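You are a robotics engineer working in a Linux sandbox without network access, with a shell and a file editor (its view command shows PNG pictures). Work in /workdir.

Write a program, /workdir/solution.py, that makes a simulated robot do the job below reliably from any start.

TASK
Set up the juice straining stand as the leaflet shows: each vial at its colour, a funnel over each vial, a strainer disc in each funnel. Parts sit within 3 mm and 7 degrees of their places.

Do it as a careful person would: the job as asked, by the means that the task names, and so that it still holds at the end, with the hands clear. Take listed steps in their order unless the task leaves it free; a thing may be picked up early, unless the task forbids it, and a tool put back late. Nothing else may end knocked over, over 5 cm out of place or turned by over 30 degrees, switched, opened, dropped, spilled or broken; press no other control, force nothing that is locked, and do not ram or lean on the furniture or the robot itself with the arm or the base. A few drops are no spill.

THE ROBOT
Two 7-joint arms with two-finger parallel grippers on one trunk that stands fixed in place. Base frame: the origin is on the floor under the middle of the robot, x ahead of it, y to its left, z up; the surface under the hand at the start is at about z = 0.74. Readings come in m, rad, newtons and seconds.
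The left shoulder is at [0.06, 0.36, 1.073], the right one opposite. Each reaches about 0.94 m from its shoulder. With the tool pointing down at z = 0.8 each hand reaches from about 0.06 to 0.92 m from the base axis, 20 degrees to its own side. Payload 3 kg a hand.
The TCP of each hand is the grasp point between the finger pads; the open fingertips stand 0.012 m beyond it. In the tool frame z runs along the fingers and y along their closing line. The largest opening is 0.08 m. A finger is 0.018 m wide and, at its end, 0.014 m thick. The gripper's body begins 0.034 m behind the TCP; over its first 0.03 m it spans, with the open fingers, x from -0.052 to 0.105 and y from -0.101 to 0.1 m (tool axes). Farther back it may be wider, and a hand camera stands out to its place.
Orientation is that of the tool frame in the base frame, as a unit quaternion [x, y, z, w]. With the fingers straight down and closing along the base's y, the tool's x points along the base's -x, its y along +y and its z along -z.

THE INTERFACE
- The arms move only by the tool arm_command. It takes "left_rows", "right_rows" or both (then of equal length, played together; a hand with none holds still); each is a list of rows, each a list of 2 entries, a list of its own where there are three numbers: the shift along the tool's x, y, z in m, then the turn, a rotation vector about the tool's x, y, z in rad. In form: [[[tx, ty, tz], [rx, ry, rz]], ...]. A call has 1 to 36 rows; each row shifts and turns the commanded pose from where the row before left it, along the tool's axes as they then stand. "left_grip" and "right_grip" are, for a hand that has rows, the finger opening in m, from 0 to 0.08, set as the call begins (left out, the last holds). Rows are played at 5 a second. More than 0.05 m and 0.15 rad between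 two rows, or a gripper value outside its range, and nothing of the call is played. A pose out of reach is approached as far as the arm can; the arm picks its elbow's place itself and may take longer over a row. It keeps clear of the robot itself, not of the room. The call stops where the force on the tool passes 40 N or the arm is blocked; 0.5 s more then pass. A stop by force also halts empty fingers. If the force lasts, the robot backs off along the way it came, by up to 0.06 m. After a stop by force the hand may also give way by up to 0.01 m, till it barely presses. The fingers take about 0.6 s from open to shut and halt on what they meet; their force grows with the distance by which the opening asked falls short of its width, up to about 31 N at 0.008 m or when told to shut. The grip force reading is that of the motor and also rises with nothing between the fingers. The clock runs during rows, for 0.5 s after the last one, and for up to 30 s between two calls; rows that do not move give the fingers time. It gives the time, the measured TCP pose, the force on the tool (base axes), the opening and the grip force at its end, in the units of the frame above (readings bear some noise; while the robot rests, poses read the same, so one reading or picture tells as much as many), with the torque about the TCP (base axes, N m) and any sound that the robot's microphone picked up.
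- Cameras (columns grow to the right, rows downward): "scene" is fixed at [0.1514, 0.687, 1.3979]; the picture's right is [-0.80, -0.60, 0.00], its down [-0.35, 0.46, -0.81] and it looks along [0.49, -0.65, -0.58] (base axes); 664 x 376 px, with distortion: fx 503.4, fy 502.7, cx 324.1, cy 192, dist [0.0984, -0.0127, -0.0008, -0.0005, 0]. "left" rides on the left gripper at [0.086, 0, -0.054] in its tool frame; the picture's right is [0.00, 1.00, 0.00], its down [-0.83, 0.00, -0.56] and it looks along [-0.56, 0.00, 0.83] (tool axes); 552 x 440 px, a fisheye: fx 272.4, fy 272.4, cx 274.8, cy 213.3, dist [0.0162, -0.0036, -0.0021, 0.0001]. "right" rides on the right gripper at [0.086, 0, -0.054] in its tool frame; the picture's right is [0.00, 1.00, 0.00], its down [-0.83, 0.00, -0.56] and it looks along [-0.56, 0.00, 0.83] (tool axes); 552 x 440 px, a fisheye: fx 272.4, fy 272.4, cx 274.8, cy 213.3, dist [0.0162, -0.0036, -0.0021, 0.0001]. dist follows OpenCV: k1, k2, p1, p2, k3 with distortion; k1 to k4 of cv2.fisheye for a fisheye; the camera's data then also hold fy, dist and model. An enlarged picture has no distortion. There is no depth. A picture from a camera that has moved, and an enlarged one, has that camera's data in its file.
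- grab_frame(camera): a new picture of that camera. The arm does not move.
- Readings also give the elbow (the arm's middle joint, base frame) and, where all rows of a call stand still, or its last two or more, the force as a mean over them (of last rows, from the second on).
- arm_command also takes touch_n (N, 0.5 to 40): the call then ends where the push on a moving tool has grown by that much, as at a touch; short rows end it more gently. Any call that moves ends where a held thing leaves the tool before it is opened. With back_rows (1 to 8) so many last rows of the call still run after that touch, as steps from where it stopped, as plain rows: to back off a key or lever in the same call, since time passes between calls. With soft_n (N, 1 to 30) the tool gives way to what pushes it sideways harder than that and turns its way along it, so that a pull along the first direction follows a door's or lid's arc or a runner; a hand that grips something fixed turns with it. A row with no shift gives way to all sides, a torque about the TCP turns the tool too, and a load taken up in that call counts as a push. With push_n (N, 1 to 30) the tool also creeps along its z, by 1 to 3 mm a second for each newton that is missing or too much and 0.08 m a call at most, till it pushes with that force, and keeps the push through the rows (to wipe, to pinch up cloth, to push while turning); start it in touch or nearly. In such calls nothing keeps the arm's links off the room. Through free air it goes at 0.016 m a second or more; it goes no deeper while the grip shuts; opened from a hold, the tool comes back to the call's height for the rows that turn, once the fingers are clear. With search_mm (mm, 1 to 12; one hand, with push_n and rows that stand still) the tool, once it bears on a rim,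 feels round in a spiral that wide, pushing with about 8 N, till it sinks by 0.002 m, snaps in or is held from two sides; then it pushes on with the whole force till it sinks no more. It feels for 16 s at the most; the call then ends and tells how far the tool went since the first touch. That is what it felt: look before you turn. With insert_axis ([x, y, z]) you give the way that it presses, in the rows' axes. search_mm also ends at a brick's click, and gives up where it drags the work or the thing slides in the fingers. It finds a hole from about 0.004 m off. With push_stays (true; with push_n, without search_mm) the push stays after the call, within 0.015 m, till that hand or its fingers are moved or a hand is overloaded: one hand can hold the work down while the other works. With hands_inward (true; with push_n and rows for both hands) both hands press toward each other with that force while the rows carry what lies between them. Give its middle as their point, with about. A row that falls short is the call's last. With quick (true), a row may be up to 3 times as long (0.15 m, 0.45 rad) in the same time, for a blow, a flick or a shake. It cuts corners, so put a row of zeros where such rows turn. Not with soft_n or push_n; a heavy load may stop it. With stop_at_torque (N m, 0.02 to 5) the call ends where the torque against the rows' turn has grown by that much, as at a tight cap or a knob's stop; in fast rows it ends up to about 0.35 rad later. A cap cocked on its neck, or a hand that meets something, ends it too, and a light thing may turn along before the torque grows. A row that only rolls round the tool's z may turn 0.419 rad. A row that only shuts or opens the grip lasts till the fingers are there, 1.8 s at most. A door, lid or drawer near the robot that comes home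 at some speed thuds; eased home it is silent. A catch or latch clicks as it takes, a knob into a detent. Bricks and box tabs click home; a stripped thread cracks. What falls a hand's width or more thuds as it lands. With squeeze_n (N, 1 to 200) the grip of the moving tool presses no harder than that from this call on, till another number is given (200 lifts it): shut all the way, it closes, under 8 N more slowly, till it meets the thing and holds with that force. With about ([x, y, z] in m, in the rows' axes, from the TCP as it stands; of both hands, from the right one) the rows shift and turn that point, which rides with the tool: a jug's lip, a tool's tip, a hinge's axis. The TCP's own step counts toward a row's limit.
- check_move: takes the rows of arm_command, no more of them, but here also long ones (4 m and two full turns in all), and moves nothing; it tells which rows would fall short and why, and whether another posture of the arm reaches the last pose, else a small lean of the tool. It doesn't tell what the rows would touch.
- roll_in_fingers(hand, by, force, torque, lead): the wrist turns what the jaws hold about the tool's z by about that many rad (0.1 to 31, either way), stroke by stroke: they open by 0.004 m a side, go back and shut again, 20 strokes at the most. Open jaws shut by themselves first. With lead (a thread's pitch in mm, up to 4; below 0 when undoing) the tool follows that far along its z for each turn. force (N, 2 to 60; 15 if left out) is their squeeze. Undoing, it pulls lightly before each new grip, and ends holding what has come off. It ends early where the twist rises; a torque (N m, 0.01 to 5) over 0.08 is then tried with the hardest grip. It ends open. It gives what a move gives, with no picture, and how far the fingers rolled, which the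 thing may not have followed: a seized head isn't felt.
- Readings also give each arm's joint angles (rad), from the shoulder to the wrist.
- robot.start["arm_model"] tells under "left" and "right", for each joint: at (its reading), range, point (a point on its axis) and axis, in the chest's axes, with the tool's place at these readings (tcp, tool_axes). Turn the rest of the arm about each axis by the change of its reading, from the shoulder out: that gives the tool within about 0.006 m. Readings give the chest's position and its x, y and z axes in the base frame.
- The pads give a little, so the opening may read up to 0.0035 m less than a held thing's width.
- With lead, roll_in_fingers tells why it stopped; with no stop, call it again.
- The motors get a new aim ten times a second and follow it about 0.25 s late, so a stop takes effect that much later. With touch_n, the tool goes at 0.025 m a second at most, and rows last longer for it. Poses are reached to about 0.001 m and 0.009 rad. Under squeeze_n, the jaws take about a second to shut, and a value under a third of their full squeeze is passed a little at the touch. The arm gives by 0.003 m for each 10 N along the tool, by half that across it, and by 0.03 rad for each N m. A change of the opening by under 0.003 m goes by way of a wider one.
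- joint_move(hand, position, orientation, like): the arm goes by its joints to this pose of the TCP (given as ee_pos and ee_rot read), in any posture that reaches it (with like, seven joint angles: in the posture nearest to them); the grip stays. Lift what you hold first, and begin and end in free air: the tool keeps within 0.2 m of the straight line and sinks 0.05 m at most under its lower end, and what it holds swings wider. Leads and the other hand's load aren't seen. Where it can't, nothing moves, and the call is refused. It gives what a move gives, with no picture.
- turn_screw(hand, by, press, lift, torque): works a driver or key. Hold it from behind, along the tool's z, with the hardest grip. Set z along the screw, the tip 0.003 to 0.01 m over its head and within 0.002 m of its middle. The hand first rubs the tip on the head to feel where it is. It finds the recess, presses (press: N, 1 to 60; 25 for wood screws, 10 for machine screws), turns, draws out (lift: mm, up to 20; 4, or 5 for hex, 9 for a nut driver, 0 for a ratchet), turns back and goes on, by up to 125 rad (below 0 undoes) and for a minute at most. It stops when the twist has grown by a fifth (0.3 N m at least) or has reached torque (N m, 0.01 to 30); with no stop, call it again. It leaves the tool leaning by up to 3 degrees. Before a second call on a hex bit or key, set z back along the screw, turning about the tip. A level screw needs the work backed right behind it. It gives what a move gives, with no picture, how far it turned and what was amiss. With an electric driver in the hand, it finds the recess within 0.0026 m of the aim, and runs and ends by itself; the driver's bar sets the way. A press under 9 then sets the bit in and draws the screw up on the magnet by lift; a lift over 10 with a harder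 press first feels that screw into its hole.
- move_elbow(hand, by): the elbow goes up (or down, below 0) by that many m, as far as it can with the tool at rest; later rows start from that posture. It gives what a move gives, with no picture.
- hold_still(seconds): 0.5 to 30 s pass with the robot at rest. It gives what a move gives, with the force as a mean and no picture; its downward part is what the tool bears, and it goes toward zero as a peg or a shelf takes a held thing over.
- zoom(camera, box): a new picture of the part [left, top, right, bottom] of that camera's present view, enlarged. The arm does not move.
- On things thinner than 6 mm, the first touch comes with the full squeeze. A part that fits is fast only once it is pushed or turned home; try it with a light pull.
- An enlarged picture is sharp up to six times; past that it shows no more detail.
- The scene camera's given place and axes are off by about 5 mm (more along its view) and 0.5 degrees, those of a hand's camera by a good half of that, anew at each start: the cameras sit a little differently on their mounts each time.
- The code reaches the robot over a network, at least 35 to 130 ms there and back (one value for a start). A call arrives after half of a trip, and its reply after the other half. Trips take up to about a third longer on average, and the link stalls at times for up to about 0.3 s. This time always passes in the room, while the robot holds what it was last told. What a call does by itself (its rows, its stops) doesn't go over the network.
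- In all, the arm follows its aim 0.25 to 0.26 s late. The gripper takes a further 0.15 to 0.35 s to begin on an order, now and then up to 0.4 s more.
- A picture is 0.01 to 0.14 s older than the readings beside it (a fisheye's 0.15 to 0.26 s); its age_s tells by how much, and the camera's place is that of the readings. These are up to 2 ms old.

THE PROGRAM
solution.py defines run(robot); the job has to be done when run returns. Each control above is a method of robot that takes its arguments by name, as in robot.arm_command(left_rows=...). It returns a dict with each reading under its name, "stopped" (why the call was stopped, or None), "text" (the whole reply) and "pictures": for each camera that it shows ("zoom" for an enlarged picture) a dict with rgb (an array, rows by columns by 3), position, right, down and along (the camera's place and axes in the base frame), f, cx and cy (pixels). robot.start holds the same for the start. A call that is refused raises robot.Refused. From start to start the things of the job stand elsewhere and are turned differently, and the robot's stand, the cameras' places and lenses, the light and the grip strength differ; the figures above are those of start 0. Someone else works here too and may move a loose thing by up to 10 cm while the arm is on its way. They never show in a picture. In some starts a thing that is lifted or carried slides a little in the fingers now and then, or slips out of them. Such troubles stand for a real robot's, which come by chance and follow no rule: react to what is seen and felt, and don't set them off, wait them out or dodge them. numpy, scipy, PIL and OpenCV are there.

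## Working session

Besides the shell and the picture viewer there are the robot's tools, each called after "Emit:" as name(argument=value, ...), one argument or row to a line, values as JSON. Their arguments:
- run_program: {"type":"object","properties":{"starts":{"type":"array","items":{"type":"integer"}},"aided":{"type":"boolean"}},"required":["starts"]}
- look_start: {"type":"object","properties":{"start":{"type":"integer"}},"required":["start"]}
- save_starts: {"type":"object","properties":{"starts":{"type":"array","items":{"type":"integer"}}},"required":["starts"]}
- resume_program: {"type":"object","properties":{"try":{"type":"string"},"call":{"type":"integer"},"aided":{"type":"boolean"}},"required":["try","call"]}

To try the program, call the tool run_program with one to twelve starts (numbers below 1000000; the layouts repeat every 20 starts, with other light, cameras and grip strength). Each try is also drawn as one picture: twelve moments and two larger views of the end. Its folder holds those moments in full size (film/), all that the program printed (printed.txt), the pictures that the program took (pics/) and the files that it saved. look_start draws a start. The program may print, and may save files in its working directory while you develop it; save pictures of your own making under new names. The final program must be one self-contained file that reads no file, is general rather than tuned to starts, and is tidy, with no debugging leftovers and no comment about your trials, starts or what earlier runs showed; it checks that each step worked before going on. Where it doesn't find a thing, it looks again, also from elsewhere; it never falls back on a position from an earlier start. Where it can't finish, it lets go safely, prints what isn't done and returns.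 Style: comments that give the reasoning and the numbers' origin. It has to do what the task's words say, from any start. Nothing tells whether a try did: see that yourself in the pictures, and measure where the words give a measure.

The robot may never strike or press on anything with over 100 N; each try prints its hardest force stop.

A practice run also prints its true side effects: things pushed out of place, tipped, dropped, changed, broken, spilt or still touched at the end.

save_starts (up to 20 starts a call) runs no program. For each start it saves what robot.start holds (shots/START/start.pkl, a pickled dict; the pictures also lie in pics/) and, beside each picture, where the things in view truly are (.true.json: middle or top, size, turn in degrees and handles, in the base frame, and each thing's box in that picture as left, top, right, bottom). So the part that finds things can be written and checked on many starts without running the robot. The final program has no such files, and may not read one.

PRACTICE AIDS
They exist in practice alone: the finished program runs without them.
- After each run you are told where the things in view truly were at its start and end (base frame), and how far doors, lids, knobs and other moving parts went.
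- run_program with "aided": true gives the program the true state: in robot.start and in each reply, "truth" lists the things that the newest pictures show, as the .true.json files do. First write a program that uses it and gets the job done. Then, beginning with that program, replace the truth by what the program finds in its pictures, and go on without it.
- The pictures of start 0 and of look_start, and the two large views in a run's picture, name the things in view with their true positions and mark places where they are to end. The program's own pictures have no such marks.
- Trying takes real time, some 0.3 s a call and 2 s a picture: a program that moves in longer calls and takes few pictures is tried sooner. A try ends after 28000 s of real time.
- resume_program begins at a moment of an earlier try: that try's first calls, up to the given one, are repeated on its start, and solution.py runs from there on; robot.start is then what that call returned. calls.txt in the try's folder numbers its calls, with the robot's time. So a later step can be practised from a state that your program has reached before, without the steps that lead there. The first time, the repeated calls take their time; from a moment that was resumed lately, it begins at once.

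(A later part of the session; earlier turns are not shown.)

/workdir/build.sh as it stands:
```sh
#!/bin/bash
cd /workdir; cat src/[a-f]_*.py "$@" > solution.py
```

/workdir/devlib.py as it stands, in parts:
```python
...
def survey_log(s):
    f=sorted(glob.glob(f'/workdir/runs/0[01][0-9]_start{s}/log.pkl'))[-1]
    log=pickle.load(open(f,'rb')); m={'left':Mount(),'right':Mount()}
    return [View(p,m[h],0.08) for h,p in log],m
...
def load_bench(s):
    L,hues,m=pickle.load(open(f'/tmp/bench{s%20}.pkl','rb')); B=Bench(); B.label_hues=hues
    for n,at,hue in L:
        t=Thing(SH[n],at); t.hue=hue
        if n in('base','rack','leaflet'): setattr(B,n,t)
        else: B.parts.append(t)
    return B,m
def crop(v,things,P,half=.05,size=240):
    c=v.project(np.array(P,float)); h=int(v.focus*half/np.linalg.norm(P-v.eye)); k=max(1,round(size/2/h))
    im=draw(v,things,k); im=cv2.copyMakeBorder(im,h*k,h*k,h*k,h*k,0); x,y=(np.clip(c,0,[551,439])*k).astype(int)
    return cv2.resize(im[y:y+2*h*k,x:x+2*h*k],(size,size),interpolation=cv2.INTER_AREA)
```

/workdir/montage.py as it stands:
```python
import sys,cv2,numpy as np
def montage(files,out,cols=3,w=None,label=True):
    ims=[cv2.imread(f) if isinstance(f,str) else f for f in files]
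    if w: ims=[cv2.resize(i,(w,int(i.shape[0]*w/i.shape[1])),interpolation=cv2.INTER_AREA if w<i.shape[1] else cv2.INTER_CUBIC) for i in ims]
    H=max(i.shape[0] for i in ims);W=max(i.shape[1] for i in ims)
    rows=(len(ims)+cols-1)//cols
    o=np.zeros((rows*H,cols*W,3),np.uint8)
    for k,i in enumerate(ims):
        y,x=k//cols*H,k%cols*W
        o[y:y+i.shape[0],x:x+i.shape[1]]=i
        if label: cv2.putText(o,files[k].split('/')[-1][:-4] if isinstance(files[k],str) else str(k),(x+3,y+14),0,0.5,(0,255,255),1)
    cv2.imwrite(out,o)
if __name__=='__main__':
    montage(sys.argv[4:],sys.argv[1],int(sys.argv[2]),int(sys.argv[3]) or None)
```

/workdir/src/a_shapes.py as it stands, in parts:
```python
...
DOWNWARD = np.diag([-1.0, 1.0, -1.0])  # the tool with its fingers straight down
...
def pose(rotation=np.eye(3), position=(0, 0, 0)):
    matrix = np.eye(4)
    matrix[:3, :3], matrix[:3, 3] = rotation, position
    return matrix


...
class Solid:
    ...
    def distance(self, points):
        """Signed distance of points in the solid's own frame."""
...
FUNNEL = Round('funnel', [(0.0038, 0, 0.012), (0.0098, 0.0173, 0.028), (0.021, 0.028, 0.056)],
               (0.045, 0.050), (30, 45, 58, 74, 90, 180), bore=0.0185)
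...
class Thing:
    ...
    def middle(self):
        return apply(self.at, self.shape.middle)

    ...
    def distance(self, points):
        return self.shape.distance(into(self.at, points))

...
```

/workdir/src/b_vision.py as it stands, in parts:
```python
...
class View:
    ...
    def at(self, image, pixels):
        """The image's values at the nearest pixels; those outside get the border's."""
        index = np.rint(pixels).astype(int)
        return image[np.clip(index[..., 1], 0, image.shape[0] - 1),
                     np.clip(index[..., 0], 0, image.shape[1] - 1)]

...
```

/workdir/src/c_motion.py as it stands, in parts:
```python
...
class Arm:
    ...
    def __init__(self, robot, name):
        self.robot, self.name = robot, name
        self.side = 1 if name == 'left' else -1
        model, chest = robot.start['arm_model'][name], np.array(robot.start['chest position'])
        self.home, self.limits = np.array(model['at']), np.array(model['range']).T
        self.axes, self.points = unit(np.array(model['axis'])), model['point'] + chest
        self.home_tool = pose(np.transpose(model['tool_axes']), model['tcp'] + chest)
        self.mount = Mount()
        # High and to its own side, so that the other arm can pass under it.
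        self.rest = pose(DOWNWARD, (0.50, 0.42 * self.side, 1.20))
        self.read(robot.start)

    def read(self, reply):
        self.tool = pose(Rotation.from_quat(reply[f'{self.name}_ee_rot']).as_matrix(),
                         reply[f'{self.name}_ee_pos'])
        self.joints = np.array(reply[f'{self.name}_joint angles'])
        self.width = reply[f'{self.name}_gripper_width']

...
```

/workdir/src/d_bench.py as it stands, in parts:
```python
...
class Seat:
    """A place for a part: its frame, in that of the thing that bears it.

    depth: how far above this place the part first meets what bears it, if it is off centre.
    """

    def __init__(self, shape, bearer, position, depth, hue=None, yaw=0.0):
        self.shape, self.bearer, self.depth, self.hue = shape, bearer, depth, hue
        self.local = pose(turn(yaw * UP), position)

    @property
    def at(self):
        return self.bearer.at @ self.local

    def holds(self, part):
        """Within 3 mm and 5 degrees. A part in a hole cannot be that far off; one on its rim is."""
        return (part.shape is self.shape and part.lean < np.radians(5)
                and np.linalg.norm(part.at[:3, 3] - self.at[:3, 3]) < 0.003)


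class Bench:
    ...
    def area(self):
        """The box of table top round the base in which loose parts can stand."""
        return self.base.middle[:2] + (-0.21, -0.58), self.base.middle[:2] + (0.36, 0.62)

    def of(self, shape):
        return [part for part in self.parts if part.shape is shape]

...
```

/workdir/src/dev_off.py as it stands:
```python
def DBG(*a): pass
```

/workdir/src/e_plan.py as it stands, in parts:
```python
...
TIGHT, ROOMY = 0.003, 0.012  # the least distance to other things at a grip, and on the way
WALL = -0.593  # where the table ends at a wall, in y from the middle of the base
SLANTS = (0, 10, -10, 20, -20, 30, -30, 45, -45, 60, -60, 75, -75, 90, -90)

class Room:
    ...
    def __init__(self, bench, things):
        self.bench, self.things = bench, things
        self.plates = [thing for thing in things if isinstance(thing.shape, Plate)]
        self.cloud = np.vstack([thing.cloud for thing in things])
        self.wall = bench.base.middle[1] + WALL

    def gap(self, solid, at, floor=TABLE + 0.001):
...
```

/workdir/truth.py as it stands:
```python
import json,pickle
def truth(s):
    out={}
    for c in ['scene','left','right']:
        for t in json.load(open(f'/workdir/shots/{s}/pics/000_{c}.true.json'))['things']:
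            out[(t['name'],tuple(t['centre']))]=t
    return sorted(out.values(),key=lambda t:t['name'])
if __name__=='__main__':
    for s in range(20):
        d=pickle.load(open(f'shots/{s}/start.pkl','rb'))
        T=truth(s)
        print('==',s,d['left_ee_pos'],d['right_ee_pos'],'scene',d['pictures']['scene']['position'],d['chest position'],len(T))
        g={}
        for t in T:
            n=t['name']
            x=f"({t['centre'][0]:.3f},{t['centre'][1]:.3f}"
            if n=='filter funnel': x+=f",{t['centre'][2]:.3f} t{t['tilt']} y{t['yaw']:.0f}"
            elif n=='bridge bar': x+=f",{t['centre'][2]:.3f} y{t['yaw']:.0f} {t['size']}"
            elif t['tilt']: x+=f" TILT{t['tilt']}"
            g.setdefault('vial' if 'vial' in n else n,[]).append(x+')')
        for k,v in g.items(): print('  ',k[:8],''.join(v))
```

View /workdir/view/b.png

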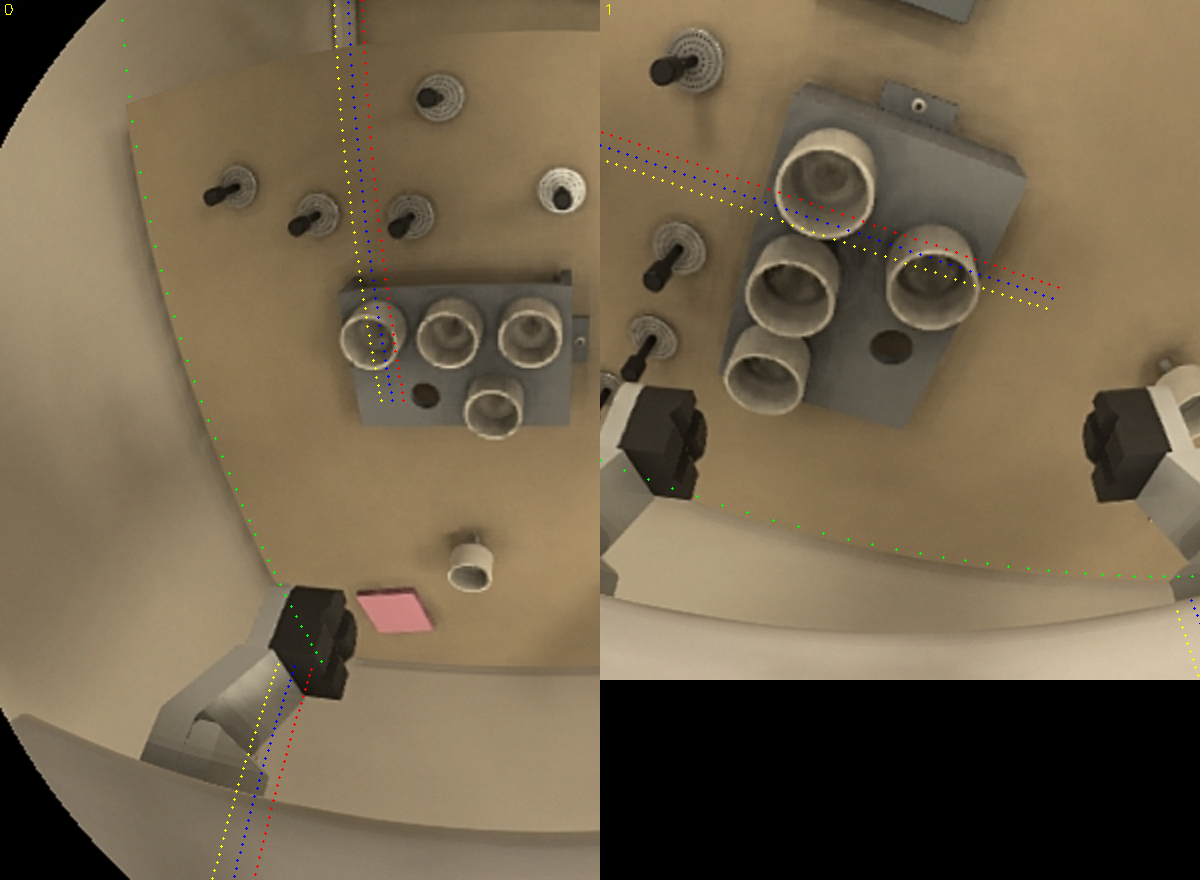

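```bash
cd /workdir; python - <<'E'
s=open('src/e_plan.py').read()
s=s.replace("WALL = -0.593  # where the table ends at a wall, in y from the middle of the base\n","")
s=s.replace("        self.wall = bench.base.middle[1] + WALL\n","        self.wall = bench.wall\n")
open('src/e_plan.py','w').write(s)
s=open('src/d_bench.py').read()
s=s.replace('''    def of(self, shape):''','''    @property
    def wall(self):
        """The y of the wall to the right. It stands some 0.05 m beyond the end of the table."""
        return self.area[0][1] - 0.055

    def of(self, shape):''')
open('src/d_bench.py','w').write(s)
s=open('src/c_motion.py').read()
s=s.replace('''        # High and to its own side, so that the other arm can pass under it.
        self.rest = pose(DOWNWARD, (0.50, 0.42 * self.side, 1.20))
''','')
s=s.replace('''    def read(self, reply):''','''    def rest(self, wall):
        """A pose high up and to its own side, so that the other arm can pass under it."""
        return pose(DOWNWARD, (0.50, max(0.42 * self.side, wall + 0.16), 1.20))

    def read(self, reply):''')
open('src/c_motion.py','w').write(s)
E
sed -i 's/a\.rest)/a.rest(B.wall))/' t9.py; ./build.sh src/dev_off.py
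export OMP_NUM_THREADS=1 OPENBLAS_NUM_THREADS=1; timeout 500 python t9.py 20 21 22 23 24 25 31 > /tmp/a & timeout 500 python t9.py 26 27 28 29 30 32 33 > /tmp/b; wait; cat /tmp/a /tmp/b
```

```text
20 54s vL c3.1 n1 0/-30>-60/-30 z0.88 3s | **NO bar [0.842 0.195 0.752] 0 0s** | fR c1.9 n1 30/-20>30/-20 z0.92 6s | fR c1.3 n1 60/-20>60/-20 z0.90 5s | fR c2.3 n1 15/-20>60/-20 z0.90 2s | **NO funnel [ 0.713 -0.161  0.762] 49 0s** | dL c1.3 n1 0/0>-0/0 z0.93 8s | dL c1.0 n1 0/0>-0/0 z0.93 6s | dR c1.5 n1 -0/-10>-0/-10 z0.92 4s
21 56s fR c0.5 n1 90/-0>90/0 z0.90 5s | fR c0.7 n1 90/-0>90/0 z0.92 5s | dL c1.4 n1 15/0>15/0 z0.92 7s | dL c1.1 n1 15/0>15/0 z0.92 6s | dL c1.1 n1 15/0>15/0 z0.92 4s | dL c2.2 n1 -60/-10>-60/-10 z0.92 3s | dL c2.4 n1 -60/-10>-60/-10 z0.92 2s
22 45s fR c3.1 n1 85/3>165/60 z0.90 0s lean57 draw0.002 | dL c1.2 n1 0/0>-0/0 z0.93 7s | dL c1.0 n1 0/0>-0/0 z0.93 5s | dR c1.0 n1 0/0>-0/0 z0.93 4s
23 47s fR c5.2 n4 110/-12>165/75 z0.90 1s lean87 draw0.002 | fR c1.8 n1 60/-20>60/-20 z0.96 2s | dR c0.9 n1 60/-0>60/0 z0.92 6s | dR c1.0 n1 60/0>60/0 z0.92 6s | dR c1.0 n1 60/-0>60/0 z0.92 4s
24 44s fR c5.4 n3 141/2>180/90 z0.90 1s lean88 draw0.002 | dL c1.3 n1 0/0>-0/0 z0.93 7s | dR c1.0 n1 0/0>-0/0 z0.93 5s | dR c1.0 n1 0/0>-0/0 z0.93 4s
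25 50s fL c0.6 n1 105/10>90/10 z0.90 6s | fR c0.7 n1 60/0>60/-0 z0.90 5s | dR c0.9 n1 90/-0>90/-0 z0.92 6s | dR c1.0 n1 60/0>60/-0 z0.92 5s
31 44s fR c5.6 n5 88/-13>165/75 z0.90 1s lean88 draw0.002 | fR c0.8 n2 75/-10>75/-10 z0.90 5s | dL c1.3 n1 0/0>-0/0 z0.93 7s | dL c1.3 n1 0/0>-0/0 z0.93 5s
26 43s fR c2.9 n1 16/15>15/-45 z0.90 0s lean60 draw0.024 | dR c0.9 n1 75/-0>75/-0 z0.92 6s | dR c1.0 n1 75/0>75/-0 z0.92 6s | dR c1.1 n1 75/0>75/-0 z0.92 4s
27 51s **NO bar [0.501 0.107 0.752] 0 0s** | fL c1.0 n1 121/10>135/10 z0.90 6s | fR c0.8 n1 61/-10>60/-10 z0.92 5s | fR c1.7 n1 15/-20>60/-20 z0.90 1s | dL c1.3 n1 0/0>-0/-0 z0.93 7s | dL c1.1 n1 0/0>-0/-0 z0.93 5s
28 50s bL c2.3 n1 -99/20>-90/20 z0.87 0s | fR c0.6 n1 -30/0>-30/0 z0.91 5s | fR c0.7 n1 -60/0>-60/0 z0.91 4s | dR c0.9 n1 -60/0>-45/0 z0.93 6s | dR c1.1 n1 -45/0>-45/0 z0.93 5s | dR c1.1 n2 0/0>-0/0 z0.93 5s
29 50s fR c2.0 n1 -59/28>-30/-30 z0.90 1s lean58 draw0.012 | fR c0.7 n1 -60/10>-60/10 z0.90 5s | dR c1.3 n3 -135/-0>-135/0 z0.92 7s | dR c1.1 n3 -180/-0>180/-0 z0.92 6s | dR c1.0 n1 -180/-0>180/-0 z0.92 4s
30 52s bL c2.7 n2 90/-0>90/0 z0.87 0s | fL c1.2 n1 120/20>120/20 z0.90 6s | fR c1.2 n1 60/-10>60/-10 z0.92 5s | fR c2.2 n1 30/-20>60/-20 z0.90 2s | dL c1.3 n1 0/0>-0/0 z0.93 7s | dL c1.2 n1 -0/0>-0/0 z0.93 5s | dR c1.4 n1 -0/0>-0/0 z0.93 4s
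32 48s fR c0.8 n1 30/-10>30/-10 z0.90 6s | dR c1.3 n1 60/-0>60/-0 z0.92 6s | dR c1.1 n1 60/-0>60/-0 z0.92 5s
33 39s **NO bar [0.77  0.162 0.752] 0 0s** | fR c4.3 n3 -178/16>165/75 z0.90 1s lean59 draw0.012 | **NO funnel [ 0.657 -0.161  0.762] 49 0s** | dL c1.2 n1 0/0>-0/0 z0.93 6s | dL c1.0 n1 0/0>-0/0 z0.93 5s
```

```bash
cd /workdir; cat > t7.py <<'E'
from devlib import *
ims=[]
for s in (20,33):
    V,m=survey_log(s); B,mm=load_bench(s)
    for h in m: m[h].error=mm[h].error
    f=[p for p in B.of(FUNNEL) if .75<p.lean<.9][0]
    print(s,'foot',f.at[:3,3]-B.base.middle,'axis',f.axis,'gap',[(t.shape.name,round(t.distance(f.cloud).min(),4)) for t in B.things if t is not f and t.distance(f.cloud).min()<.03])
    ims+=[crop(v,B.things,f.middle,.08,300) for v in [V[1],V[7],V[8],V[11]]]
montage(ims,'view/b.png',4)
E
python t7.py
```

```text
20 foot [ 0.004 -0.232 -0.017] axis [-0.041  0.749  0.661] gap [('base', np.float64(0.0008)), ('rack', np.float64(-0.0007))]
33 foot [-0.005 -0.233 -0.017] axis [0.054 0.754 0.655] gap [('base', np.float64(0.0008)), ('rack', np.float64(-0.0012))]
```

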